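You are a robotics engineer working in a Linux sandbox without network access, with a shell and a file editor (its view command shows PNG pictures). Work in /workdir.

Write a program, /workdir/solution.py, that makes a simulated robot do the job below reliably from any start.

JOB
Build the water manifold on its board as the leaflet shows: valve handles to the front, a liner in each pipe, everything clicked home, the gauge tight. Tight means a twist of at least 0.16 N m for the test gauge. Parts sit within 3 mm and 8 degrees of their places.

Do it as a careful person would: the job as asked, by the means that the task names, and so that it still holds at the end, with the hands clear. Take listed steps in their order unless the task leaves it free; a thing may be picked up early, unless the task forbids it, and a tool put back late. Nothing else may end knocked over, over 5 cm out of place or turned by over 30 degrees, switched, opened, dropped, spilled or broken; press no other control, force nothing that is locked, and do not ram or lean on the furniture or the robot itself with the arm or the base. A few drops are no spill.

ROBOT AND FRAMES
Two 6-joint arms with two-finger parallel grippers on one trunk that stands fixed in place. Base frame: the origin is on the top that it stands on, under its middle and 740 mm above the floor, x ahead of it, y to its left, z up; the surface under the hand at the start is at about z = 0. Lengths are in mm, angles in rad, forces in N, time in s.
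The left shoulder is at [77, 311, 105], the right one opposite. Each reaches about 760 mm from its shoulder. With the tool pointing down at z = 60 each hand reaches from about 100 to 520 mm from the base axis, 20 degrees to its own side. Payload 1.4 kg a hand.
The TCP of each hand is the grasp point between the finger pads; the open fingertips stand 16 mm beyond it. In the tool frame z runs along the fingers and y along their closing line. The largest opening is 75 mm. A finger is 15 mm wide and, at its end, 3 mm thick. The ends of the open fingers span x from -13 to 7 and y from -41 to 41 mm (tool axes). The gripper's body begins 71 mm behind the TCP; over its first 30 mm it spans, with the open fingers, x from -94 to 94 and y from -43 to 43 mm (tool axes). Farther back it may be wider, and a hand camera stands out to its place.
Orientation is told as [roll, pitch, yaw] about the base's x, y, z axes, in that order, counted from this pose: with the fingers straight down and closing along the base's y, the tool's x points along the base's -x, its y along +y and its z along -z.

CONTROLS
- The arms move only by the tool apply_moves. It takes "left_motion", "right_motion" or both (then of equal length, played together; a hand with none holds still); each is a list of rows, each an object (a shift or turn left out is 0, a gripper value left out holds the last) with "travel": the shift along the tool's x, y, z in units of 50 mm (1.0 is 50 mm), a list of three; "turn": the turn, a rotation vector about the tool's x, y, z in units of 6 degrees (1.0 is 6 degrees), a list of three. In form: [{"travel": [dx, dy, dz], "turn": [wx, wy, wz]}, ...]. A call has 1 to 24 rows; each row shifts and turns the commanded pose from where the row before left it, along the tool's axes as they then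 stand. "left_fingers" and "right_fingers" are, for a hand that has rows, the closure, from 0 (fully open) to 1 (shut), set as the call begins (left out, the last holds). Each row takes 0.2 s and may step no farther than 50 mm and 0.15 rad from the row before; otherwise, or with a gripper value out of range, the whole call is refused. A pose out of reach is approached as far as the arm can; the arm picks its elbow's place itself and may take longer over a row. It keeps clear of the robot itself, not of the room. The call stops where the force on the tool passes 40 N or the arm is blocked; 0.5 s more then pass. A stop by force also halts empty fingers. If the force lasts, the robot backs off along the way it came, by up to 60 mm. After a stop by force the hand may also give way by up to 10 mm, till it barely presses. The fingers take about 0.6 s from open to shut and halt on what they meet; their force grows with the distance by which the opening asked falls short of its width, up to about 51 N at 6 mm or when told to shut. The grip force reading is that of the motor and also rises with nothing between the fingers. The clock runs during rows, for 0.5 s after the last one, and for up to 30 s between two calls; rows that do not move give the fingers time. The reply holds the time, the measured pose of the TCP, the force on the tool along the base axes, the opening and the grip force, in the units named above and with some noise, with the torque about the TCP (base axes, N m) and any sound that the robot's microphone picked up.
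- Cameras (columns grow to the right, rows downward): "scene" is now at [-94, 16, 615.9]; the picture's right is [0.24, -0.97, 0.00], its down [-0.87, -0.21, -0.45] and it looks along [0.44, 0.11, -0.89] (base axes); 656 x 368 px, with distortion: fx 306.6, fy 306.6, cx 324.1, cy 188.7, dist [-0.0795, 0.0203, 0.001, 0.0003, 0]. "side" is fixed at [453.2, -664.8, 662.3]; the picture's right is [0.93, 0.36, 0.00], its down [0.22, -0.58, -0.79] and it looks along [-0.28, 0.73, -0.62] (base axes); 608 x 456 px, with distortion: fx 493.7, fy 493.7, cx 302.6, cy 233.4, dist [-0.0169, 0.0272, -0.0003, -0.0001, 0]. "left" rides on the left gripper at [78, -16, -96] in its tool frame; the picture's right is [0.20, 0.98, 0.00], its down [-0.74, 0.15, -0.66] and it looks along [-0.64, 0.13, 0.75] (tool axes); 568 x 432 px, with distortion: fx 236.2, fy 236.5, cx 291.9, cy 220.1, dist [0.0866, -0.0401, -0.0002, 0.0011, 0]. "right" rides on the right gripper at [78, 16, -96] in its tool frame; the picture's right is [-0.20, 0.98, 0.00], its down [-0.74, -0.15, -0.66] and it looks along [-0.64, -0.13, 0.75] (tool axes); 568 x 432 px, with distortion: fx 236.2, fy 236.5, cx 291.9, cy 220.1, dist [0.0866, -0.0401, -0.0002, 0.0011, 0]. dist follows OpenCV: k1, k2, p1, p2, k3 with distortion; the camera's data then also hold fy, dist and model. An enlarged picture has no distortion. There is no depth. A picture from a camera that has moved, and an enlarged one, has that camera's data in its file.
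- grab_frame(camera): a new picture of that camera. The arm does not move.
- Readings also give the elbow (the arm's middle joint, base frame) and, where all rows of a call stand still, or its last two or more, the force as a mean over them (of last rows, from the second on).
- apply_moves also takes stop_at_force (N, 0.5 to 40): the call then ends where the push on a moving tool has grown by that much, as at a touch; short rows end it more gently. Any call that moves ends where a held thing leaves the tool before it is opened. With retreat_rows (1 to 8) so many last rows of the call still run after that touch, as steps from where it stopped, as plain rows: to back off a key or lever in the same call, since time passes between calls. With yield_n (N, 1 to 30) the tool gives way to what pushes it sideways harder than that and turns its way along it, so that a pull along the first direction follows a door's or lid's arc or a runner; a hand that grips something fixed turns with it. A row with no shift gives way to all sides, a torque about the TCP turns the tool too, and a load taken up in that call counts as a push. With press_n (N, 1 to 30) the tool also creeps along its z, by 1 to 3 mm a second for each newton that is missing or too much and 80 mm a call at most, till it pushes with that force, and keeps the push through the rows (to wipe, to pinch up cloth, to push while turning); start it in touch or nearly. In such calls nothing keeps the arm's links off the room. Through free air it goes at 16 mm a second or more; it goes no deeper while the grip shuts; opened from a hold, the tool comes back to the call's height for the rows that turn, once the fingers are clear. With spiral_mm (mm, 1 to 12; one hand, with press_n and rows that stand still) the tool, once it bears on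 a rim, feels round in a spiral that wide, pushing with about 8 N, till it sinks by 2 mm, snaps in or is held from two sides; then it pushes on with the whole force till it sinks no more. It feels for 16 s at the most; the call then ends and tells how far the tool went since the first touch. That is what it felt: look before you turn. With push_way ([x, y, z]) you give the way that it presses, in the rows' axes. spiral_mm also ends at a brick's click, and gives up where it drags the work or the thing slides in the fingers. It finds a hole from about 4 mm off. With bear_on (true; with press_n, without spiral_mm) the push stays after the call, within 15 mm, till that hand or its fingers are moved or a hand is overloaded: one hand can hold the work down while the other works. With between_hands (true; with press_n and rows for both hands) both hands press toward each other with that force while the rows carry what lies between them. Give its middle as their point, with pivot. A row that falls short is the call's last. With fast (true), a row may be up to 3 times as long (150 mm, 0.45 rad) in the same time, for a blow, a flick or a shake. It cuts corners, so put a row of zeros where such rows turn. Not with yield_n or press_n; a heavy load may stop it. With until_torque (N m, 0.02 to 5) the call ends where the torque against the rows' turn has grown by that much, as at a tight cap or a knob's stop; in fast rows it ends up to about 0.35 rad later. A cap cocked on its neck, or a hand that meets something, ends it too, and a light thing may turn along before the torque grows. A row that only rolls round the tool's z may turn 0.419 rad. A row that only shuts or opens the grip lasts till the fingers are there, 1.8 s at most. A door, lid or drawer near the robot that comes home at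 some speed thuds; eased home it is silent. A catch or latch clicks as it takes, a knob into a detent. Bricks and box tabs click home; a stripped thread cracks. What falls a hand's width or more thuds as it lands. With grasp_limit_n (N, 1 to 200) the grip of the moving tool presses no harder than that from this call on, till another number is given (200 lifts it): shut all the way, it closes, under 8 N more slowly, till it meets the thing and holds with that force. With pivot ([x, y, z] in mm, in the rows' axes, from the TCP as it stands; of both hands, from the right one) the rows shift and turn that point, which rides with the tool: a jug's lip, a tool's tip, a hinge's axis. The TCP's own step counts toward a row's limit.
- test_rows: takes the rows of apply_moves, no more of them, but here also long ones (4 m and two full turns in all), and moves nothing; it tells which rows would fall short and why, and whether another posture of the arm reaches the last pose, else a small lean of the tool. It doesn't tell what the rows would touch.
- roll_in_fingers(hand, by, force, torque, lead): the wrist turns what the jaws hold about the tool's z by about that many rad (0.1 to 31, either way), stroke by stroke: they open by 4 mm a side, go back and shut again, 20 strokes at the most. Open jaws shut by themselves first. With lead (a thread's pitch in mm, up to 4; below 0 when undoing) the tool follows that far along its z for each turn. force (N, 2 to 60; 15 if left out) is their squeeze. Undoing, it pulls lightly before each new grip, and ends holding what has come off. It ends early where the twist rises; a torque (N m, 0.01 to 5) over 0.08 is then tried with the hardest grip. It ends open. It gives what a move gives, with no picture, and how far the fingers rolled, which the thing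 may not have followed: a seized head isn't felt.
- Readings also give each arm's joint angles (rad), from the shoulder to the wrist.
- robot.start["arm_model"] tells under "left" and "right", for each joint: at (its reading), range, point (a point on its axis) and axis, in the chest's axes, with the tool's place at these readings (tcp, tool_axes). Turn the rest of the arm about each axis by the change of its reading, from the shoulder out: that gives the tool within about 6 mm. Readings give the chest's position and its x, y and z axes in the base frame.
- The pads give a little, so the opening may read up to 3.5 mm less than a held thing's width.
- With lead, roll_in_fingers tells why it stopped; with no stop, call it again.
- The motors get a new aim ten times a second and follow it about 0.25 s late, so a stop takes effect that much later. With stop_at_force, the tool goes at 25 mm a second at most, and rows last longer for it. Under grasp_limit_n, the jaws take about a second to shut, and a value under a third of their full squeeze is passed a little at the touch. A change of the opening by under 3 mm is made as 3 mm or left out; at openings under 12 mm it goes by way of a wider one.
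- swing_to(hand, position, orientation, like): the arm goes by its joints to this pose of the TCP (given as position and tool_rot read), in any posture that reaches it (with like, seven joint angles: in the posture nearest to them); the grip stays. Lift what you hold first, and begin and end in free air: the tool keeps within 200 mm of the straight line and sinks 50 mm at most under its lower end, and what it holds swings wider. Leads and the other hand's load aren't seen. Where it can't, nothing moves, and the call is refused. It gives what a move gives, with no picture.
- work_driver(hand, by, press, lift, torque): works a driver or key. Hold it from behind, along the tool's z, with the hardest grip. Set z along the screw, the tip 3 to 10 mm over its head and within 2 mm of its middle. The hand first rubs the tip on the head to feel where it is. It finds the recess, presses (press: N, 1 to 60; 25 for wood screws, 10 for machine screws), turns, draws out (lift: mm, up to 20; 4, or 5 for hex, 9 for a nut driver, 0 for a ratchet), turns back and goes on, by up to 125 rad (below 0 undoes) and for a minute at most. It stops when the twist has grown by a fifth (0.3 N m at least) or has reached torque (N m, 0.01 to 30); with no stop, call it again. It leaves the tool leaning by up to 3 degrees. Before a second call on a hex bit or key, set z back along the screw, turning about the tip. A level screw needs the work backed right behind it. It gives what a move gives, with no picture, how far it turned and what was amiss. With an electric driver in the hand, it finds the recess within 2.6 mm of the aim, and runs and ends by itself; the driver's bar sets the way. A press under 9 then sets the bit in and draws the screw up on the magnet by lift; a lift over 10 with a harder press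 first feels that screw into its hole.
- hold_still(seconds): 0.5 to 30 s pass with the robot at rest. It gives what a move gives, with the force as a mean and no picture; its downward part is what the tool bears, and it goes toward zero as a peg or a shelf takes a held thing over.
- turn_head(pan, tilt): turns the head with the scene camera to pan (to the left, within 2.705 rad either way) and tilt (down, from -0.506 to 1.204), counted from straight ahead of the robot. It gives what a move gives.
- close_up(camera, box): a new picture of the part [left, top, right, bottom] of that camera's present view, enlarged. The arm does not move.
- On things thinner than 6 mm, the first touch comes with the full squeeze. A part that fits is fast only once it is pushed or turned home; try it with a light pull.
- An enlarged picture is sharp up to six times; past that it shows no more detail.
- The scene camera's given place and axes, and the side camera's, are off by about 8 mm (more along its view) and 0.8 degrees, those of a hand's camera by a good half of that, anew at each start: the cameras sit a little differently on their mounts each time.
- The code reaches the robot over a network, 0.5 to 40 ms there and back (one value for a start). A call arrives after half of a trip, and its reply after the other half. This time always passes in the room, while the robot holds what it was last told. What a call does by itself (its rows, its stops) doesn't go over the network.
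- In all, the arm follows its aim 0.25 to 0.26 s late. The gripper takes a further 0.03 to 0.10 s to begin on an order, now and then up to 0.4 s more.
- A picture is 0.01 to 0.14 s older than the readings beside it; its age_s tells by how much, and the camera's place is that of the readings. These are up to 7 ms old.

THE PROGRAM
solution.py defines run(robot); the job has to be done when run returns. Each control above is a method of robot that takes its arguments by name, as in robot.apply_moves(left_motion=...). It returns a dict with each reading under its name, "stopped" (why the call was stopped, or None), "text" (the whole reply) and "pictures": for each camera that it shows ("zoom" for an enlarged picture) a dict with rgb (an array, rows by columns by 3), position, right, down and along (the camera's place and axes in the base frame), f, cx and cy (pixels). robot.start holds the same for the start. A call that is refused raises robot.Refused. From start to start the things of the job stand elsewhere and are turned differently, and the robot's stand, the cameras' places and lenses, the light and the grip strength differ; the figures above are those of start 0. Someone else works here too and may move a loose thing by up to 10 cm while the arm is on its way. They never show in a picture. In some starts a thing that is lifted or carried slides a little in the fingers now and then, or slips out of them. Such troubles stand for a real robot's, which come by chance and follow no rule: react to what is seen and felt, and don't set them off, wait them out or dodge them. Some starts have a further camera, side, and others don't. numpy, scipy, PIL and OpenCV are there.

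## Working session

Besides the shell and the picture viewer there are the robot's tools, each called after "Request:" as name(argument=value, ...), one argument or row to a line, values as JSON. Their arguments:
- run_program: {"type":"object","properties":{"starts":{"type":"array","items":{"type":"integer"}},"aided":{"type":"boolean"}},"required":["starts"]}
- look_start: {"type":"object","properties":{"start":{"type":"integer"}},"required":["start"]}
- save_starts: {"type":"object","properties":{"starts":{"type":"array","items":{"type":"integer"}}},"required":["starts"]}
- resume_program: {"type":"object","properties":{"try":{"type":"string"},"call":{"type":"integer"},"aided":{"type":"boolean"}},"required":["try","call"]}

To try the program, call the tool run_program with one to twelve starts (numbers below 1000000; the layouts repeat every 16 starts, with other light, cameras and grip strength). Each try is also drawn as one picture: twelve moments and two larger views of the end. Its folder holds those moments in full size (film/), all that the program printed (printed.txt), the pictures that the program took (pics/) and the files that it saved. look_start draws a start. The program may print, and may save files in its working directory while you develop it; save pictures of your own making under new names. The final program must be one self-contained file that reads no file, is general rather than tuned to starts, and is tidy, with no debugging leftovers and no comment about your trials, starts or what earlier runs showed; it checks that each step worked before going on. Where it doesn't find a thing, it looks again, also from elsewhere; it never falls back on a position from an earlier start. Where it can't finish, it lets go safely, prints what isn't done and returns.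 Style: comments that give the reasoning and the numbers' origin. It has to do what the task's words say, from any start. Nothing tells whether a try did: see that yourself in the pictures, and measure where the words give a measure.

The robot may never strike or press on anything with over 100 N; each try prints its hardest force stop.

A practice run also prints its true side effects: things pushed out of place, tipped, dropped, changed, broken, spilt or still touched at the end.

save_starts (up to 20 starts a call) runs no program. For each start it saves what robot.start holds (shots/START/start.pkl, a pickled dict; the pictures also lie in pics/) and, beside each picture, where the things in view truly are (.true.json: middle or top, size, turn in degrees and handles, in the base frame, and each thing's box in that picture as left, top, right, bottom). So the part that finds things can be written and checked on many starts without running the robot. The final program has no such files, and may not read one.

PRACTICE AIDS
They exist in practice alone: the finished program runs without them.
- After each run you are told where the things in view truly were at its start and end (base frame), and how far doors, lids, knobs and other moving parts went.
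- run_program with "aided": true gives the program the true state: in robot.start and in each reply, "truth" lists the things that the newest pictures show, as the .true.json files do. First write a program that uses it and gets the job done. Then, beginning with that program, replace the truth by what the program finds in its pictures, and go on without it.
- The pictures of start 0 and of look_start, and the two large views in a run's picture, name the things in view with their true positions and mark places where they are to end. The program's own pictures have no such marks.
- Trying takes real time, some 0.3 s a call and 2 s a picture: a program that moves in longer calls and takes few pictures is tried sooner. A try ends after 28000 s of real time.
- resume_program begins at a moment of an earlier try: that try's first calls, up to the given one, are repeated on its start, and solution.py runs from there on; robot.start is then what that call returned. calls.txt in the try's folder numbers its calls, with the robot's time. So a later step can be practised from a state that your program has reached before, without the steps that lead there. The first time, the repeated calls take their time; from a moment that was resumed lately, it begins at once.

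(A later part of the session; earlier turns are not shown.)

```bash
cd /workdir && ls && wc -l src/*.py dev/harness.py dev/x4.py && cat dev/harness.py dev/x4.py res.sh mk.sh o.sh
```

```text
__pycache__
dev
exp
kin.py
mk.sh
mont.py
o.sh
out.txt
pics
res.sh
runs
shots
solution.py
src
start0
tl.py
view
   249 src/a_geo.py
   217 src/b_models.py
    90 src/c_kin.py
   446 src/d_see.py
   115 src/e_room.py
   188 src/f_rig.py
   296 src/g_find.py
   176 src/h_plan.py
   301 src/i_job.py
    92 dev/harness.py
    40 dev/x4.py
  2210 total


# ==== DEV HARNESS ====
import pickle, time, traceback, os
np.set_printoptions(precision=2, suppress=True, linewidth=170)
_OUT = open('out.txt', 'w'); _T0 = time.time(); _TAP = None; _JOB = None; RESUME = None; VERB = 1
def pr(*a): print('%3d %4.0f' % (_TAP.n, _TAP.t), *a, file=_OUT, flush=True)
_USUAL = ('left joints allow', 'right joints allow', 't:', 'left_', 'right_', 'chest', 'head pan')
class Tap:
    def __init__(s, robot):
        global _TAP; _TAP = s
        s.r, s.start, s.Refused = robot, robot.start, robot.Refused; s.n = s.n0 = 0; s.t = 0; s.truth = {}; s.keep('start', {}, robot.start)
    def keep(s, name, k, r):
        r = dict(r); s.t = r.get('t', s.t)
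        for t in r.get('truth') or []: s.truth.setdefault(t['name'], {})[s.n] = s.truth.get(t['name'], {}).get(s.n, []) + [t]
        if r.get('pictures'):
            r['pictures'] = {c: dict(p, rgb=cv2.imencode('.png', p['rgb'])[1]) for c, p in r['pictures'].items() if c != 'side'}
        with open('log.pkl', 'ab') as f: pickle.dump((name, k, r), f)
    def __getattr__(s, name):
        if name.startswith('__'): raise AttributeError(name)
        def f(**k):
            r = getattr(s.r, name)(**k); s.n += 1; s.keep(name, k, r)
            odd = [l for l in r['text'].split('\n') if l and not l.startswith(_USUAL)]
            if odd and name not in ('grab_frame', 'close_up'): pr('>>', name, ' | '.join(odd)[:500])
            return r
        return f
_TRUE = {'bar': 'brass manifold bar', 'clamp': 'saddle clamp', 'gauge': 'test gauge', 'liner': 'pipe liner'}
def true_of(name):
    k = kind_of(name); c = name.split()[0]
    if name == 'gauge2':
        n = max(_TAP.truth['test gauge']); t = _TAP.truth['test gauge'][n][0]; return 'true@%d %s yaw %s tilt %s z %s' % (n, t['centre'], t['yaw'], t['tilt'], t['foot_top_z'])
    key = _TRUE.get(k) or {'valve': c + ' ball valve', 'pipe': c + ' pipe length'}.get(k)
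    if key not in _TAP.truth or not _JOB.finder.known(name): return ''
    n = max(_TAP.truth[key]); mid = carry(_JOB.world.pose(name), _JOB.world.things[name].shape.middle()[None])[0]
    t = min(_TAP.truth[key][n], key=lambda t: length(mid - t['centre']))
    return 'true@%d %s yaw %s tilt %s z %s est %s' % (n, t['centre'], t['yaw'], t['tilt'], t['foot_top_z'], mid.round(1))
def dump_state(job):
    w, r = job.world, job.rig
    return dict(state=w.state.copy(), cover=w.cover.copy(), things={n: (t.parent, t.pose) for n, t in w.things.items()}, slots={n: t.slot for n, t in w.things.items()}, q=dict(w.q), opening=dict(w.opening), head=w.head,
                aim=dict(r.aim), sag={h: v.copy() for h, v in r.sag.items()}, weight=dict(r.weight), table=r.table_colour, lenses={c:dict(vars(l)) for c,l in r.lenses.items()}, hand=job.hand, n=_TAP.n, i=_TAP.n - _TAP.n0)
def load_state(job, S):
    w, r = job.world, job.rig
    w.state, w.cover, w.q, w.opening, w.head = S['state'].copy(), S['cover'].copy(), dict(S['q']), dict(S['opening']), S['head']
    for n, (p, T) in S['things'].items(): w.things[n].parent, w.things[n].pose = p, T
    r.aim, r.sag, r.weight, r.table_colour, job.hand = dict(S['aim']), dict(S['sag']), dict(S['weight']), S['table'], S['hand']
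    for c,p in pickle.load(open('/workdir/shots/0/start.pkl','rb'))['pictures'].items():
        r.lenses[c]=Lens(p)
        if c in S.get('lenses',{}): vars(r.lenses[c]).update(S['lenses'][c])
    if S.get('move'): job.move=Move(*S['move'])
    job.fast=set(S.get('fast',())); r.stopped=set(S.get('stopped',()))
def checkpoint(tag, **more):
    pickle.dump(dict(dump_state(_JOB), move=_JOB.move and tuple(_JOB.move), fast=set(_JOB.fast), stopped=set(_JOB.rig.stopped), **more), open('state_%03d.pkl' % _TAP.n, 'wb')); pr('== checkpoint', tag)
def start_job(robot):
    global _JOB
    tap = Tap(robot)
    if RESUME: tap.start = dict(robot.start, pictures={})
    _JOB = Job(tap); S = None
    if RESUME: S = pickle.load(open(RESUME, 'rb')); load_state(_JOB, S); tap.n = tap.n0 = S['n']
    return _JOB, S
_vinit = View.__init__
def _vi(s, camera, picture, table):
    _vinit(s, camera, picture, table); s.raw = picture['rgb']; s.n = _TAP.n; s.over = None
    if _JOB.hand:
        with open('views.pkl', 'ab') as f: pickle.dump(('before', s.n, camera, small(dump_state(_JOB))), f)
def small(S): return dict(S, cover=S['cover'].astype(np.float32))
View.__init__ = _vi
_fit = World.fit
def _f(s, view, names):
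    m = _fit(s, view, names); m.view = view
    if view.camera != 'scene' or VERB > 1 or _JOB.hand:
        pr('   fit', view.camera, 'strain %.1f' % m.strain, '; '.join('%s %d/%d/%d' % (n, 100 * m.shown[n], 100 * m.edges[n], 100 * m.colour[n]) for n in names if m.shown[n] > .05))
    return m
World.fit = _f
_acc = World.accept
def _a(s, m):
    _acc(s, m); v = m.view; sc = 1.6
    if v.over is None: v.over = cv2.resize(np.ascontiguousarray(v.raw[:, :, ::-1]), None, fx=sc, fy=sc, interpolation=cv2.INTER_CUBIC)
    for p, h in zip(m.samples.pixels, m.hit): cv2.circle(v.over, tuple(int(a) for a in ((p + .5) * sc - .5) * 16), 13, (0, 255, 0) if h else (255, 0, 255), -1, cv2.LINE_AA, 4)
    cv2.imwrite('fit_%03d.jpg' % v.n, v.over)
    if _JOB.hand:
        with open('views.pkl', 'ab') as f: pickle.dump(('after', v.n, v.camera, dict(dump_state(_JOB), cover=None, names=[n for n in m.edges if m.sound(n)])), f)
World.accept = _a
_steer = Rig.steer
def _s(s, hand, pose, *a, **k):
    r = _steer(s, hand, pose, *a, **k); T = s.world.pose(hand)
    if VERB: pr('   steer', hand[0], pose[:3, 3].round(0), 'miss', (T[:3, 3] - pose[:3, 3]).round(1), (as_six(T @ inverse(pose))[3:] * 1e3).round(0), 'sag', (s.sag[hand] * 1e3).round(0), 'F', s.reply[hand + '_force'], a[1:] or '', k or '')
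    return r
Rig.steer = _s
_plan = Planner.plan
def _p(s, name, *a):
    m = _plan(s, name, *a); pr('plan', name, m.hand, '%.2f' % m.cost, 'pitch', round(180 - lean(m.grasp) / DEG), m.parent, true_of(name)); return m
Planner.plan = _p
def off(name):
    o=_JOB.offset(name); return 'off %s'%((o*[1,1,1,1e3,1e3,1e3]).round(1))
def wrapm(cls,m,after):
    f=getattr(cls,m)
    def g(s,*a,**k):
        r=f(s,*a,**k); after(r,*a); return r
    setattr(cls,m,g)
def print(*a): pr('PRINT',*a)
def hold(name):
    return 'hold %s'%((as_six(_JOB.move.grasp@_JOB.held(name))*[1,1,1,1/DEG,1/DEG,1/DEG]).round(1))
wrapm(Job,'take',lambda r,name,*a:(pr('picked',name,'width',_JOB.world.opening[_JOB.hand],hold(name)),checkpoint(name+' picked',name=name)))
wrapm(Job,'sight',lambda r,name,*c:pr('sight',off(name),hold(name),true_of(name)))
wrapm(Finder,'cross_check',lambda r,name:pr('cross',off(name),true_of(name),true_of(_JOB.move.parent)))
wrapm(Job,'lower',lambda r,name:pr('lowered',off(name)))
wrapm(Planner,'aim',lambda r,name,m,t:(r is None or r.share<1 or not np.allclose(r.seat,m.seat)) and pr('aim',r and (r.parent,r.share,round(heading(inverse(m.seat)@r.seat)/DEG))))
wrapm(Job,'is_home',lambda r,name:pr('HOME' if r else 'NOT HOME',name,off(name) if _JOB.finder.known(name) else '',true_of(name)))
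wrapm(Job,'fit',lambda r,name,*a:checkpoint(name+' done',name=name,done=1))
wrapm(Job,'back_off',lambda r,name:checkpoint(name+' backed off',name=name))
wrapm(Finder,'survey',lambda r:checkpoint('survey'))
_play=Rig.play; _PRESS=[0]
def _pl(s,hand,*a,**k):
    r=_play(s,hand,*a,**k)
    if _PRESS[0]: pr('  push',s.reply[hand+'_force'],s.reply[hand+'_wrist_torque'],(s.world.pose(hand)[:3,3]-_PRESS[0][0][:3,3]).round(1))
    return r
Rig.play=_pl; _press=Rig.press
def _pr(s,hand,pose,n):
    _PRESS[0]=(pose,) if PUSHLOG else 0
    try: r=_press(s,hand,pose,n)
    finally: _PRESS[0]=0
    pr('pressed',s.snaps-n); return r
Rig.press=_pr
_tinit=Trouble.__init__
VERB=0; LAST=20; PUSHLOG=1
def run(robot):
    job,S=start_job(robot); todo=list(steps())[:LAST]
    try:
        if not S: job.finder.survey()
        elif 'name' in S: todo=todo[[t[0] for t in todo].index(S['name'])+('done' in S or 'move' not in S):]
        for st in todo: job.fit(*st)
    except Exception: pr(traceback.format_exc())
#!/bin/bash
# res.sh dev run call [extra python]: builds a solution that resumes from a checkpoint
cd /workdir; ./mk.sh $1; echo "RESUME='$(ls -d /workdir/runs/$2* | head -1)/state_$(printf %03d $3).pkl'; $4" >> solution.py; grep -n "^ *[0-9]" runs/$2*/calls.txt | tail -1 | cut -c1-100
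#!/bin/bash
# mk.sh [dev file]: builds solution.py; with a dev file the harness is appended
cd /workdir; if [ -n "$1" ]; then cat src/*.py dev/harness.py dev/$1.py > solution.py; else cat src/*.py > solution.py; fi; python3 -m py_compile solution.py
#!/bin/bash
# o.sh run [width]: the log without the fine print
grep -v "  fit \|  steer \|checkpoint" $(ls -d /workdir/runs/$1* | head -1)/out.txt | sed 's/true@[0-9]* //g; s/\.0\([], ]\)/\1/g; s/  */ /g; s/\[ /[/g' | cut -c1-${2:-190}
```

```bash
cd /workdir && cat src/i_job.py
```

```text
# ---------------------------------------------------------------------------------------------
# The job
# ---------------------------------------------------------------------------------------------

BAR_WEIGHT = 6.5
SNAPS = ('clamp', 'valve', 'pipe', 'cap')
SMALL = ('pipe', 'liner', 'cap')    # these are aimed by enlarged pictures


def steps():
    """The leaflet's steps: each part, the thing it sits on, and its pose there."""
    yield 'bar', 'board', shift(z=CRADLE_FLOOR)
    yield 'first clamp', 'board', shift(0, PIN_Y, CRADLE_TOP)
    yield 'second clamp', 'board', shift(0, -PIN_Y, CRADLE_TOP)
    yield 'gauge', 'bar', shift(0, PORT_Y, PORT_TOP - GRIPS['gauge'].depth)
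    for colour in OUTLETS:
        yield colour + ' valve', 'bar', shift(0, STUB_Y[colour], STUB_TOP - GRIPS['valve'].depth)
    for kind, under, top in (('pipe', 'valve', 66), ('liner', 'pipe', 83.8), ('cap', 'pipe', 85.3)):
        for colour in OUTLETS:
            yield f'{colour} {kind}', f'{colour} {under}', shift(z=top - GRIPS[kind].depth)


class Job:
    def __init__(self, robot):
        self.rig = Rig(robot)
        self.world = self.rig.world
        self.finder, self.planner = Finder(self.rig), Planner(self.world)
        self.hand = None    # the one at work; the other is parked
        self.move = None    # of the part in hand
        self.troubles = Trouble, robot.Refused, np.linalg.LinAlgError
        self.fast = set()   # the parts that were heard to snap home, and the gauge once tight

    def use(self, hand):
        if self.hand not in (hand, None):
            self.rig.park(self.hand)
        self.hand = hand

    def holds(self, name):
        return self.world.things[name].parent in SIDE

    def held(self, name):
        """A held part's pose in the tool."""
        return inverse(self.world.pose(self.hand)) @ self.world.pose(name)

    def seat(self):
        return self.world.pose(self.move.parent) @ self.move.seat

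    def over(self, name, rise):
        """The tool's pose that has the held part so high over its seat."""
        held = self.held(name)
        left = tilt_in_fingers(held, self.move.grasp) * (1 - self.move.share)
        return self.seat() @ shift(z=rise) @ inverse(held @ nudge(left))

    def offset(self, name):
        """Where a part is thought to be, against its seat."""
        return as_six(inverse(self.seat()) @ self.world.pose(name))

    def foot(self, name):
        """The lowest corners of a held part, in the tool."""
        corners = self.world.things[name].shape.corners()
        return carry(self.held(name), corners[corners[:, 2] < 2])

    def height(self, name):
        """How high the highest point of a held part's foot is over its seat."""
        return carry(inverse(self.seat()) @ self.world.pose(self.hand), self.foot(name))[:, 2].max()

    def approach(self, name, parent, seat):
        """Brings a hand over a part, and returns that pose once the part is seen right under it."""
        world, rig = self.world, self.rig
        seen = False
        for _ in range(6):
            if not self.finder.known(name):
                self.finder.look_again(name)
                self.hand, seen = None, False
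            if not self.finder.known(name):
                raise Trouble(f'the {name} is not to be found')
            move = self.move = self.planner.plan(name, parent, seat, self.hand, seen)
            pose = world.pose(name)
            above = self.planner.raised(move.hand, pose @ move.grasp, self.planner.rises(name, pose)[0])
            off = as_six(inverse(world.pose(move.hand)) @ above)
            if seen and move.hand == self.hand and length(off[:3]) < 30 and length(off[3:]) < 0.45:
                return above
            self.use(move.hand)
            rig.travel(move.hand, posture(move.hand, above), GRIPS[kind_of(name)].width + SPARE)
            seen = self.finder.spot(move.hand, name)
        raise Trouble(f'the {name} cannot be made out')

    def take(self, name, parent, seat):
        """Closes a hand on a part, and lifts it unless it stands in its seat already."""
        world, rig, grip = self.world, self.rig, GRIPS[kind_of(name)]
        above = self.approach(name, parent, seat)
        hand, pose, seated = self.hand, world.pose(name), world.things[name].parent == parent
        tool = pose @ self.move.grasp
        rig.steer(hand, above, 25)
        rig.steer(hand, shift(z=15) @ tool, 20)
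        rig.servo(hand, tool, 0.7 if kind_of(name) == 'liner' else 1.8, pace=10)
        if not grip.width - 4 < rig.set_fingers(hand, 0) < grip.width + 2:
            raise Trouble(f'the fingers did not close on the {name}')
        # The flat fingers square the part up and centre it; only its place in their plane stays.
        off = as_six(inverse(world.pose(hand)) @ tool) * [1, 0, 1, 0, 1, 0]
        world.put(name, hand, nudge(off) @ inverse(self.move.grasp), (0, 0, 0, 0, 0, 0.12 * (kind_of(name) == 'valve')))
        self.finder.loosen(name, 1.5)
        if seated and self.move.parent == parent:
            if len(grip.alike) > 1:
                turn = heading(inverse(world.pose(parent) @ seat) @ pose)
                step = 2 * np.pi / len(grip.alike)
                self.move = self.move._replace(seat=seat @ spin(2, step * round(turn / step)))
            return self.sight(name)
        rig.weight[hand] = BAR_WEIGHT * (name == 'bar')
        rig.steer(hand, shift(z=25) @ tool, 12)
        rig.servo(hand, self.planner.raised(hand, tool, self.planner.rises(name, pose)[1]), 6, pace=25)
        self.finder.held(self.finder.close_up(hand, name, 15) if kind_of(name) in SMALL else rig.view(hand), name)

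    def sight(self, name, close=None):
        """Looks at the held part and its seat; failing that, in the other enlargement."""
        close = kind_of(name) in SMALL if close is None else close
        self.finder.shake(self.move.parent)
        if not (self.finder.sight(self.hand, name, close) or self.finder.sight(self.hand, name, not close)):
            raise Trouble(f'the {name} or its seat cannot be made out')

    def keep_aim(self, name):
        aimed = self.planner.aim(name, self.move, (0,))
        if not aimed:
            raise Trouble(f'the {name} has shifted in the fingers')
        self.move = aimed

    def bring(self, name, rise):
        """Carries the held part over its seat, with room to spare should it slide, and looks at both."""
        load = self.world.things[name].shape, self.held(name)
        above = self.planner.raised(self.hand, self.over(name, rise), HOVER)
        self.rig.travel(self.hand, self.rig.reach(self.hand, above), load=load)
        self.sight(name, False)
        self.keep_aim(name)

    def enter(self, name):
        """Gets the held part's foot into its seat. Where it lands on the rim, it is lifted and aimed anew."""
        rig, hand, mouth = self.rig, self.hand, GRIPS[kind_of(name)].depth
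        # A miss that the pictures do not show is searched for on a small circle.
        for aside in shift(*np.vstack([np.zeros((2, 3)), 1.3 * circle(6)[[0, 3, 1, 4, 2, 5]]]).T):
            rig.servo(hand, aside @ self.over(name, mouth + 5), 1.5, self.foot(name))
            self.sight(name)
            if kind_of(name) in SMALL:
                self.finder.cross_check(name)
            self.keep_aim(name)
            rig.servo(hand, aside @ self.over(name, mouth + 2.5), 0.6, self.foot(name))
            for rise in (mouth - 3, mouth - 8):
                rig.steer(hand, aside @ self.over(name, rise), 4, free=False)
            if name == 'bar':
                # The cradles' end walls have no lead-in: an end that lands on one is slid off it.
                for along in (0, 4, -4, 0):
                    rig.steer(hand, shift(*along * self.seat()[:3, 1]) @ self.over(name, 14), 4, free=False)
            self.sight(name)
            if self.height(name) < mouth - (4.5 if name == 'bar' else 2.5):
                return
        raise Trouble(f'the {name} does not enter its seat')

    def lower(self, name):
        """Lowers the held part till it is home or holds the hand up. A liner falls the rest of the way."""
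        lowest = 6 if kind_of(name) == 'liner' and self.move.parent != 'table' else -4
        for rise in np.arange(self.offset(name)[2] - 7, lowest - 5, -7):
            self.rig.steer(self.hand, self.over(name, max(rise, lowest)), 4, free=False)
            if self.offset(name)[2] > rise + 5:
                break

    def let_go(self, name):
        """Opens the fingers with the arm slack, and draws the hand up and clear."""
        world, rig, hand, kind = self.world, self.rig, self.hand, kind_of(name)
        rig.weight[hand] = 0.0
        rig.play(hand, [rig.lead(hand, world.q[hand], 0.5)] * 2)
        proud = kind in SNAPS and name not in self.fast and self.move.parent != 'table'
        world.put(name, self.move.parent, self.move.seat @ shift(z=proud * max(0, self.offset(name)[2])),
                  (0.4, 0.4, 2, 0.008, 0.008, 0.1 * (kind == 'valve')))
        for touched in (name, name, self.move.parent):
            self.finder.shake(touched)
        rig.set_fingers(hand, GRIPS[kind].width + 12)
        top = carry(world.pose(name), world.things[name].shape.corners())[:, 2].max()
        tool = world.pose(hand)
        rig.steer(hand, shift(z=12) @ tool, 8)
        rig.steer(hand, self.planner.raised(hand, tool, max(top, Room.LOOSE_TOP) + 30 - tool[2, 3]), 20)

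    def screw(self):
        """Screws the gauge in, stroke by stroke, and tightens it."""
        world, rig, hand = self.world, self.rig, self.hand
        level = list(PITCHES).index(0)
        seat = self.seat()
        tools = seat @ shift(z=2) @ grasps('gauge')[level]
        free = np.isfinite(self.planner.seating(Room(world, hand, ['gauge', *SIDE]), 'gauge', seat @ grasps('gauge')[level]))
        # A stroke goes clockwise over the longest run of headings that the arm has room for.
        joined = free & np.roll(free, 1) & (abs(np.diff(posture(hand, tools)[np.arange(-1, len(tools)), 5])) < 1)
        runs = [np.argmin(np.roll(joined, -1 - i)[::-1]) for i in range(len(tools))]
        first, stroke = tools[np.argmax(runs)], max(runs) * 15 * DEG
        if stroke < 0.5:
            raise Trouble('there is no room to turn the gauge')

        def turn(start, end, push=0.0):
            """Turns the tool clockwise about the port. Returns the twist, by the lag of the wrist's roll."""
            angles = np.linspace(start, end, int(abs(end - start) / 0.13) + 2)[1:]
            lag = rig.follow(hand, seat @ spin(2, -angles) @ inverse(seat) @ first, push)
            return SIDE[hand] * lag[5] * STIFFNESS[5] / 1000

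        def regrip(angle, squeeze):
            rig.set_fingers(hand, GRIPS['gauge'].width + 12)
            turn(angle, 0)
            rig.servo(hand, first, 1.5)
            if abs(rig.set_fingers(hand, 0, squeeze) - GRIPS['gauge'].width) > 4:
                raise Trouble('the gauge is out of its port')

        world.put('gauge', 'bar', self.move.seat, (0.3, 0.3, 0.5, 0.008, 0.008, 0))
        angle = (heading(first) - heading(world.pose(hand)) + 0.2) % (2 * np.pi) - 0.2
        # The thread has four turns. A grip of 8 N slips at about 0.25 N m, which ends the free run
        # gently; one of 20 N slips at about 0.55 N m, well over the twist asked for and friction.
        for _ in range(int(6 * 2 * np.pi / stroke) + 3):
            regrip(angle, 8)
            angle = stroke
            if turn(0, stroke, 2) > 0.15:
                regrip(angle, 20)
                twists = []
                for angle in np.arange(0.1, 0.51, 0.1):
                    twists.append(turn(angle - 0.1, angle))
                if max(twists) > 0.35:
                    return self.fast.add('gauge')
        raise Trouble('the gauge does not get tight')

    def is_home(self, name):
        """Looks at a part that was let go. Half the allowed offsets leave room for the look's own error."""
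        view = self.finder.close_up(self.hand, name, 10, 30) if kind_of(name) in SMALL else self.rig.view(self.hand)
        if not (name in self.finder.settle(view, self.finder.in_sight(view, name)) or name in self.fast):
            self.world.things[name].parent = None
            return False
        off = self.offset(name)
        if kind_of(name) in SNAPS:
            return name in self.fast and abs(off[5]) < 4 * DEG
        return name == 'gauge' or abs(off[2]) < 1.5

    def advance(self, name, parent, seat, misses):
        """Takes a part on by one move, from wherever it is. Tells whether it is then home."""
        kind = kind_of(name)
        if not self.holds(name):
            self.take(name, parent, seat)
        snaps = self.rig.snaps
        if self.move.parent == 'table' or self.height(name) > GRIPS[kind].depth or length(self.offset(name)[:2]) > 8:
            turns = GRIPS[kind].alike
            self.move = (misses < 2 and self.planner.aim(name, self.move, turns)) or self.planner.rest(name, self.move)
            if self.move.parent == 'table':
                self.bring(name, 15)
                self.lower(name)
                self.let_go(name)
                self.world.doubt(self.world.things[name].slot, (2, 2, 0, 0, 0, 0))
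                return False
            self.bring(name, GRIPS[kind].depth)
            self.enter(name)
        if name == 'gauge':
            self.screw()
        else:
            self.lower(name)
            if kind in SNAPS and name not in self.fast:
                self.rig.press(self.hand, self.over(name, 0), snaps)
                if self.rig.snaps > snaps:
                    self.fast.add(name)
        self.let_go(name)
        return self.is_home(name)

    def back_off(self, name):
        """After a failure the hand goes straight up till it is clear, with the part if it holds it."""
        world, rig, hand = self.world, self.rig, self.hand
        if self.holds(name) and name in self.fast:
            return self.let_go(name)
        load = (world.things[name].shape, self.held(name)) if self.holds(name) else None
        if not load:
            rig.set_fingers(hand, max(world.opening[hand], GRIPS[kind_of(name)].width + SPARE))
        rises = np.arange(0, 130, 10)
        poses = self.planner.raised(hand, np.array([world.pose(hand)] * len(rises)), rises)
        true = posture(hand, poses)
        within = np.flatnonzero(joint_room(true) > 0)
        if len(within):
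            gaps = np.minimum(*Room(world, hand).clearance(true[within], world.opening[hand], load, Room.LOOSE_TOP))
            rig.servo(hand, poses[within[np.minimum(gaps, 12).argmax()]], 4, pace=10)

    def fit(self, name, parent, seat):
        """One part, from where it lies to its seat. A part that keeps missing is set down and taken anew."""
        misses = 0
        for _ in range(10):
            try:
                if self.advance(name, parent, seat, misses):
                    return
                misses = 0
            except self.troubles as trouble:
                print(f'Trying again: {trouble}.')
                misses = (misses + 1) * self.holds(name)
                self.calmly(self.back_off, name)
        raise Trouble(f'the {name} could not be fitted')

    def calmly(self, action, *arguments):
        """Does what can be done of an action that only clears up."""
        try:
            if self.hand:
                action(*arguments)
        except self.troubles as trouble:
            print(f'While clearing up: {trouble}.')
```

```bash
cd /workdir && sed -i 's/^def pr(\*a): print(/import builtins\ndef pr(*a): builtins.print(/' dev/harness.py && ./res.sh x4 028 535 "VERB=1" && cat src/f_rig.py src/h_plan.py
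```

```text
537:537 715.5 s grab_frame


# ---------------------------------------------------------------------------------------------
# Driving the arms and the cameras
# ---------------------------------------------------------------------------------------------

class Rig:
    """The robot's controls, in terms of joint postures, kept in step with the world."""
    # Raised above everything, and leaning out to the back, where the arm hides nothing.
    RAISED = np.array([-0.1, 1.3, 0.9, np.pi / 2, 0.0])
    PARKED = np.array([-2.25, 0.6, 0.7, 0.55, np.pi / 2, 0.0])
    FRICTION = 0.0045   # rad by which a joint stays behind its aim, measured in slow sweeps

    def __init__(self, robot):
        self.robot, self.world = robot, World()
        self.reply = robot.start
        self.world.note(robot.start)
        self.aim = dict(self.world.q)                       # the posture each arm is told to have
        self.sag = {hand: np.zeros(6) for hand in SIDE}     # how far it stays from that, beyond friction
        self.weight = dict.fromkeys(SIDE, 0.0)              # of what it carries
        self.stopped = set()                                # the arms whose aim is only roughly known
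        self.snaps = self.pops = 0                          # how often a part was heard to go home, or come loose
        # Most of each first picture is the grey table, which gives the camera's white balance.
        # The lower part of a hand's picture shows the gripper.
        self.table_colour = {camera: np.median(picture['rgb'][:260 if camera in SIDE else None].reshape(-1, 3), 0)
                             for camera, picture in robot.start['pictures'].items()}
        self.lenses = {camera: Lens(picture) for camera, picture in robot.start['pictures'].items()}

    def call(self, control, **arguments):
        reply = getattr(self.robot, control)(**arguments)
        if 'left_position' in reply:
            self.reply = reply
            self.world.note(reply)
            heard = ' '.join(line for line in reply['text'].splitlines() if line.startswith('heard'))
            self.snaps += 'snap' in heard or 'click' in heard
            self.pops += 'pop' in heard
            for name, thing in self.world.things.items():
                if thing.slot and thing.parent in SIDE and self.world.opening[thing.parent] < GRIPS[kind_of(name)].width - 5:
                    self.lose_aim(thing.parent)
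                    self.weight[thing.parent], thing.parent = 0.0, None
                    raise Trouble(f'the {name} slipped out of the fingers')
        return reply

    def lose_aim(self, hand):
        """After a stop, the arm is aimed at about where it is."""
        self.aim[hand], self.sag[hand] = self.world.q[hand], np.zeros(6)
        self.stopped.add(hand)

    def find_aim(self, hand):
        """Rows count from the aim, so it has to be known exactly: a swing to the present pose sets it."""
        self.stopped.discard(hand)
        q, reply = self.world.q[hand], self.reply
        self.call('swing_to', hand=hand, position=list(reply[hand + '_position']),
                  orientation=list(reply[hand + '_tool_rot']), like=list(reply[hand + '_joint angles']))
        self.aim[hand], self.sag[hand] = q, np.zeros(6)

    def play(self, hand, postures, opening=None, **options):
        """Sends these postures as rows, split where a step is too long. Tells whether all ran."""
        if opening is not None:
            options[hand + '_fingers'] = float(np.clip(1 - opening / 75, 0, 1))
        rows, aims, last = [], [], self.aim[hand]
        for q in np.clip(postures, JOINT_LOW, JOINT_HIGH):
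            step = as_six(inverse(tool_pose(hand, last)) @ tool_pose(hand, q))
            parts = int(max(length(step[:3]) / 46, length(step[3:]) / 0.142)) + 1
            for aim in np.linspace(last, q, parts + 1)[1:]:
                step = as_six(inverse(tool_pose(hand, last)) @ tool_pose(hand, aim))
                rows.append({'travel': (step[:3] / 50).tolist(), 'turn': (step[3:] / (6 * DEG)).tolist()})
                aims.append(aim)
                last = aim
        for first in range(0, len(rows), 24):
            reply = self.call('apply_moves', **{hand + '_motion': rows[first:first + 24]}, **options)
            self.aim[hand] = aims[first:first + 24][-1]
            if reply['stopped']:
                self.lose_aim(hand)
                return False
        return True

    def leg(self, hand, a, b, pace):
        """Rows for a straight joint move that eases in and out, at most `pace` mm a row."""
        poses = tool_pose(hand, np.linspace(a, b, 12))
        steps = np.array([as_six(step) for step in inverse(poses[:-1]) @ poses[1:]])
        rate = 11 * max(length(steps[:, :3]).max() / pace, length(steps[:, 3:]).max() / 0.14)
        speeds = np.r_[0.4, np.ones(max(0, int(np.ceil(rate - 0.8)))), 0.4]
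        return list(a + np.outer(np.cumsum(speeds) / speeds.sum(), b - a))

    def glide(self, hand, postures, pace=44, opening=None):
        rows, last = [], self.aim[hand]
        for q in postures:
            rows += self.leg(hand, last, q, pace)
            last = q
        return self.play(hand, rows + [last], opening)

    def lead(self, hand, q, push=0.0):
        """The aim that holds a posture, with the load, and with a push straight down."""
        return q + self.sag[hand] + give(hand, self.world.true_posture(hand, q), (self.weight[hand] - push) * UP)

    def travel(self, hand, goal, opening=None, load=None):
        """Goes round all obstacles to a true posture."""
        world = self.world
        if hand in self.stopped:
            self.find_aim(hand)
        route = Room(world, hand).route(world.true_posture(hand), goal, opening or world.opening[hand], load)
        if route is None:
            raise Trouble(f'the {hand} arm has no free way')
        self.sag[hand] = np.clip(self.sag[hand], -0.015, 0.015)
        aims = [self.lead(hand, world.read_for(hand, q)) for q in route]
        if not self.glide(hand, aims, 32 if load else 44, None if load else opening):
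            raise Trouble(f'the {hand} arm was stopped on its way')

    def park(self, hand):
        if abs(self.aim[hand] - self.PARKED).max() > 0.1:
            if 'board' in self.world.frames():
                self.travel(hand, self.world.true_posture(hand, self.PARKED))
            else:
                self.glide(hand, [np.r_[yaw, self.RAISED] for yaw in (self.aim[hand][0], -1.9)] + [self.PARKED])

    def reach(self, hand, poses):
        true = posture(hand, poses)
        if np.isnan(true).any():
            raise Trouble(f'the {hand} arm does not reach there')
        return true

    def postures(self, hand, poses):
        """The readings at which the tool truly has these poses."""
        return self.world.read_for(hand, self.reach(hand, poses))

    def follow(self, hand, poses, push=0.0):
        """Takes the tool through true poses, each joint aimed ahead by its friction. Returns their lag."""
        path = self.postures(hand, poses)
        ways = path - np.vstack([self.world.q[hand]] * 3 + [path])[:-3]
        if not self.play(hand, self.lead(hand, path, push) + self.FRICTION * np.clip(ways / 0.004, -1, 1)):
            raise Trouble(f'the {hand} arm was stopped')
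        return path[-1] - self.world.q[hand]

    def steer(self, hand, pose, pace=15, free=True):
        """Moves the tool in a straight line. In free air, what it misses by is learned as sag."""
        before, start = self.world.q[hand], self.world.pose(hand)
        step = as_six(inverse(start) @ pose)
        n = int(max(length(step[:3]) / pace, length(step[3:]) / 0.1)) + 1
        shares = np.r_[np.arange(1, n), n - 0.3, n] / n if n > 1 else [1.0]
        lag = self.follow(hand, np.array([start @ nudge(step * share) for share in shares]))
        if free:
            self.sag[hand] += np.where(abs(self.world.q[hand] - before) > 0.005, 0.7, 0.3) * lag

    def servo(self, hand, pose, within, points=np.zeros((1, 3)), pace=15):
        """Steers until these points of the tool are so near their places sideways, and nearly so in height."""
        for _ in range(5):
            self.steer(hand, pose, pace)
            miss = carry(self.world.pose(hand), points) - carry(pose, points)
            if length(miss[:, :2]).max() < within and abs(miss[:, 2]).max() < 1 + within:
                break
        return miss

    def set_fingers(self, hand, opening, squeeze=200):
        self.play(hand, [self.aim[hand]], opening, grasp_limit_n=squeeze)
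        return self.world.opening[hand]

    def press(self, hand, pose, snaps):
        """Pushes down toward a pose in steps of 5 N till more snaps than so many are heard, and eases off."""
        q, push = self.postures(hand, pose), 0
        # The robot itself stops at a reading of 40 N, so the last steps are smaller.
        while self.snaps <= snaps and push < 60 and length(self.reply[hand + '_force']) < 38.5:
            step = 5 if length(self.reply[hand + '_force']) < 32 else 2
            push += step
            if not self.play(hand, [self.lead(hand, q, push - step / 2), self.lead(hand, q, push)]):
                return
        self.play(hand, [self.lead(hand, q, rest) for rest in np.linspace(push, 1.5, 5)[1:]])

    def view(self, camera, picture=None):
        """A new picture, or the given one, ready for matching."""
        picture = picture or self.call('grab_frame', camera=camera)['pictures'][camera]
        self.world.age()
        if camera == 'scene':
            axes, _, back = np.linalg.svd(np.array([picture['right'], picture['down'], picture['along']], float).T)
            self.world.head = shift(*picture['position'])
            self.world.head[:3, :3] = axes @ back
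        return View(camera, picture, self.table_colour[camera])

    def close_up(self, camera, points):
        """An enlarged picture of the part of a camera's view in which these points lie."""
        lens = self.lenses[camera]
        pixels = lens.pixels(carry(inverse(self.world.pose(camera + ' camera')), points))
        low, high = np.clip(pixels.min(0), 0, lens.size), np.clip(pixels.max(0), 0, lens.size)
        half = lens.size / 2 * np.clip(((high - low) / lens.size).max(), 1 / 6, 1)
        middle = np.clip((low + high) / 2, half, lens.size - half)
        reply = self.call('close_up', camera=camera, box=np.r_[middle - half, middle + half].tolist())
        self.world.age()
        return View(camera, reply['pictures']['zoom'], self.table_colour[camera])


# ---------------------------------------------------------------------------------------------
# Choosing the hand and the grasp
# ---------------------------------------------------------------------------------------------

Grip = namedtuple('Grip', 'width point pad headings alike depth push tilt')
# A move takes a part to a seat on its parent. Of the part's tilt in the fingers, a share is made up for.
Move = namedtuple('Move', 'cost hand grasp parent seat share', defaults=[1.0])
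HEADINGS = np.arange(0, 360, 15)
PITCHES = np.arange(-20, 61, 5)

# For each kind of part: its width in the fingers; a point of it, and the point of the pads (x, z)
# that goes there; the headings from which it can be taken; the turns that leave it looking the same;
# how deep it goes into its seat; the hardest push that it may need; and the tilt at which it still enters.
GRIPS = {
    'bar': Grip(26, (0, -4, 15.5), (0, 3), (90, 270), (0,), CRADLE_TOP - CRADLE_FLOOR, 10, 0.01),
    'clamp': Grip(24, (0, 0, 10), (0.5, 9), (0, 180), (0, 180), PIN_TOP - CRADLE_TOP, 35, 0.02),
    'gauge': Grip(50, (0, 0, 38), (0, 0), HEADINGS, HEADINGS, 10.5, 5, 0.02),
    'valve': Grip(26, (0, 0, 55), (-1, 0), (330, 345, 0, 15, 30), (0,), 20, 35, 0.02),
    'pipe': Grip(15.6, (0, 0, 70), (-1, 0), HEADINGS, HEADINGS, 21, 35, 0.03),
    'liner': Grip(15.2, (0, 0, 18.9), (1.5, 10.5), HEADINGS, HEADINGS, 18.1, 0, 0.14),
    'cap': Grip(25, (0, 0, 20), (-1, 3), HEADINGS, HEADINGS, 22, 35, 0.03),
}
SPARE = 14      # how much wider than a part the fingers go down round it
HOVER = 28      # how high over its seat's mouth a part arrives
DETOUR = 4      # the cost of setting a part down on its way


def grasps(kind):
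    """The tool's pose in the part's frame, for each pitch and heading."""
    grip = GRIPS[kind]
    return (shift(*grip.point) @ spin(2, HEADINGS * DEG) @ spin(1, np.pi - PITCHES[:, None] * DEG)
            @ shift(-grip.pad[0], 0, -grip.pad[1]))


def tilt_in_fingers(held, grasp):
    """The turn about a held part's foot that would bring it back to the tilt of the planned grasp."""
    return as_six(inverse(held) @ inverse(grasp)) * [0, 0, 0, 1, 1, 0]


class Planner:
    def __init__(self, world):
        self.world = world

    def rises(self, name, pose):
        """How far over its grasp the hand looks at a part, and how far it lifts it."""
        heights = carry(pose, self.world.things[name].shape.corners())[:, 2]
        tips = carry(pose, np.array([GRIPS[kind_of(name)].point]))[0, 2] - 17 + GRIPS[kind_of(name)].pad[1]
        return max(Room.LOOSE_TOP, heights.max()) + 14 - tips, (100 if kind_of(name) == 'pipe' else 80) - heights.min()

    def raised(self, hand, tools, rise):
        """Tool poses so much higher, leaning outward where the wrist would else be at its stop."""
        poses = shift(z=rise) @ tools
        wrist = self.world.read_for(hand, np.nan_to_num(posture(hand, poses), nan=1.0))[..., 3]
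        out = poses[..., :2, 3] - arm_base(hand)[:2, 3]
        yaw = np.arctan2(out[..., 1], out[..., 0])
        turn = spin(2, yaw) @ spin(1, -np.clip(wrist + 0.16 - JOINT_HIGH[3], 0, 0.25)) @ spin(2, -yaw)
        poses[..., :3, :3] = (turn @ poses)[..., :3, :3]
        return poses

    def rate(self, room, tools, stops, opening, push=0.0, spare=1.0):
        """The cost of each tool pose, by the joints' room and the gaps round the hand.

        Each stop is a rise over the pose and the floor that the hand has to clear there.
        """
        hand, costs = room.hand, np.zeros(tools.shape[:-2])
        for rise, floor in stops:
            true = posture(hand, self.raised(hand, tools, rise) if floor else shift(z=rise) @ tools)
            live = np.isfinite(costs) & (joint_room(true) > -0.1)
            costs[~live] = np.inf
            if not live.any():
                break
            true = true[live]
            read = self.world.read_for(hand, true)
            slack = joint_room(read) - 0.035 * spare
            if push and rise == stops[0][0]:
                slack = np.minimum(slack, joint_room(read + give(hand, read, -push * UP)) + 0.03 * (1 - spare))
            tips, rest = room.clearance(true, opening, None, floor)
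            gap = np.minimum(tips - 2 * spare, rest - 4 * spare)
            cost = 0.5 * np.exp(-np.maximum(slack, 0) / 0.04) + 1.5 * np.exp(-np.maximum(gap, 0) / 4)
            cost += abs(true[:, 4:] - [np.pi / 2, 0]) @ [0.2, 0.05]
            costs[live] += np.where((slack > 0) & (gap > 0), cost, np.inf)
        return costs

    def taking(self, room, name, pose, headings=None):
        look, lift = self.rises(name, pose)
        stops = [(3, 0), (25, 0), (look, Room.LOOSE_TOP), (lift, Room.LOOSE_TOP)]
        grip = GRIPS[kind_of(name)]
        costs = self.rate(room, pose @ grasps(kind_of(name)), stops, grip.width + SPARE)
        if kind_of(name) == 'valve':    # its turn shows best with the handle toward the camera
            costs += 0.6 * np.sin(HEADINGS * DEG) ** 2
        return np.where(np.isin(HEADINGS, grip.headings if headings is None else headings), costs, np.inf)

    def seating(self, room, name, tools, spare=1.0):
        grip = GRIPS[kind_of(name)]
        stops = [(11 if kind_of(name) == 'liner' else 4, 0), (grip.depth + 8, 0), (grip.depth + HOVER, 1)]
        # A pitched hand pushes with its weak wrist, and its camera sees the seat from the side.
        pitch = np.arccos(np.clip(-tools[..., 2, 2], -1, 1)) / DEG
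        costs = self.rate(room, tools, stops, grip.width + 10, grip.push, spare) + (pitch / 25) ** 2
        return np.where((kind_of(name) == 'gauge') & (pitch > 3) & (spare == 1), np.inf, costs)

    def best(self, hand, name, taking, leaving, parent, seat, turns):
        """The cheapest grasp that serves at both ends, with the part left in any of these turns."""
        total = np.array([taking + np.roll(leaving, -list(HEADINGS).index(turn), 1) for turn in turns])
        turn, pitch, heading_ = np.unravel_index(total.argmin(), total.shape)
        return Move(total.min(), hand, grasps(kind_of(name))[pitch, heading_], parent, seat @ spin(2, turns[turn] * DEG))

    def resting_places(self, room, hands):
        """A few places on the table with free room round them, the best for these arms first."""
        x, y = np.meshgrid(np.arange(130, 400, 10.0), np.arange(-450, 450, 10.0))
        places = np.c_[x.ravel(), y.ravel(), np.full(x.size, 30.0)]
        free = room.gaps(places[:, None] + np.vstack([20 * circle(6), 45 * circle(12)]) - [0, 0, 20], -30).min(1)
        reach = np.array([length(places[:, :2] - arm_base(hand)[:2, 3]) for hand in hands])
        costs = np.where((free > 0) & (reach.min(0) > 190), abs(reach.max(0) - 280) - 4 * free, np.inf)
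        for _ in range(4):
            place = places[costs.argmin()]
            if np.isfinite(costs.min()):
                yield shift(*place[:2])
            costs[length(places - place) < 70] = np.inf

    def plan(self, name, parent, seat, at_work, arrived):
        """The next move of a part: to its seat, or else to a place from which it can be taken there."""
        world, grip = self.world, GRIPS[kind_of(name)]
        rooms = {hand: Room(world, hand, [name, *SIDE]) for hand in SIDE}
        # Changing arms takes time, so the one that is at work is preferred.
        taking = {hand: self.taking(rooms[hand], name, world.pose(name)) + 0.8 * (hand != at_work) for hand in SIDE}
        if arrived:     # over the part already, the hand keeps its turn unless another is much better
            alike = np.sum((world.pose(name) @ grasps(kind_of(name)))[..., :3, :3] * world.pose(at_work)[:3, :3], (2, 3))
            taking[at_work] += np.minimum(3 - alike, 1)
        seating = {hand: self.seating(rooms[hand], name, world.pose(parent) @ seat @ grasps(kind_of(name))) for hand in SIDE}
        moves = [self.best(hand, name, taking[hand], seating[hand], parent, seat, grip.alike) for hand in SIDE]
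        if min(move.cost for move in moves) > DETOUR + 2:
            for place in self.resting_places(rooms['left'], SIDE):
                there = {hand: self.taking(rooms[hand], name, place, HEADINGS) for hand in SIDE}
                for turn in HEADINGS[::2] if len(grip.alike) < 3 else (0,):
                    allowed = np.where(np.isin(HEADINGS, grip.headings), 0, np.inf)
                    onward = min(self.best(hand, name, np.roll(there[hand], -list(HEADINGS).index(turn), 1) + allowed,
                                           seating[hand], parent, seat, grip.alike).cost for hand in SIDE)
                    for hand in SIDE:
                        move = self.best(hand, name, taking[hand], there[hand], 'table', place,
                                         (turn,) if len(grip.alike) < 3 else grip.alike)
                        moves.append(move._replace(cost=move.cost + onward + DETOUR))
        if not arrived and min(move.cost for move in moves) == np.inf:
            # From afar a part's turn may be misjudged; any grasp will do to go and look.
            moves = [self.best(hand, name, self.taking(rooms[hand], name, world.pose(name), HEADINGS),
                               np.zeros_like(taking[hand]), parent, seat, (0,)) for hand in SIDE]
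        move = min(moves, key=lambda move: move.cost)
        if not np.isfinite(move.cost):
            raise Trouble(f'no grasp takes the {name} to its place')
        return move

    def aim(self, name, move, turns):
        """Fits a move to the way that the part now lies in the fingers. None if the arm cannot follow it."""
        world, grip = self.world, GRIPS[kind_of(name)]
        room, tool = Room(world, move.hand, [name, *SIDE]), world.pose(move.hand)
        held = inverse(tool) @ world.pose(name)
        tilt, shares = tilt_in_fingers(held, move.grasp), np.linspace(1, 0, 5)
        seats = move.seat @ spin(2, np.array(turns) * DEG)
        tools = world.pose(move.parent) @ seats[:, None] @ inverse(np.array([held @ nudge(tilt * (1 - share)) for share in shares]))
        if move.parent == 'table':
            costs = self.rate(room, tools, [(3, 0), (25, 0), (80, Room.LOOSE_TOP)], grip.width + 12, 0, 0.3)
        else:
            costs = self.seating(room, name, tools, 0.3)
        left = (1 - shares) * length(tilt) / grip.tilt
        costs += np.where(left <= 1, 3 * left ** 2, np.inf) + 0.3 * (np.array(turns) > 0)[:, None]
        turn, share = np.unravel_index(costs.argmin(), costs.shape)
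        return move._replace(seat=seats[turn], share=shares[share]) if np.isfinite(costs.min()) else None

    def rest(self, name, move):
        """A move that stands the held part on the table, to be taken anew."""
        for place in self.resting_places(Room(self.world, move.hand, [name, *SIDE]), [move.hand]):
            aimed = self.aim(name, move._replace(parent='table', seat=place), HEADINGS)
            if aimed:
                return aimed
        raise Trouble(f'there is nowhere to set the {name} down')
```

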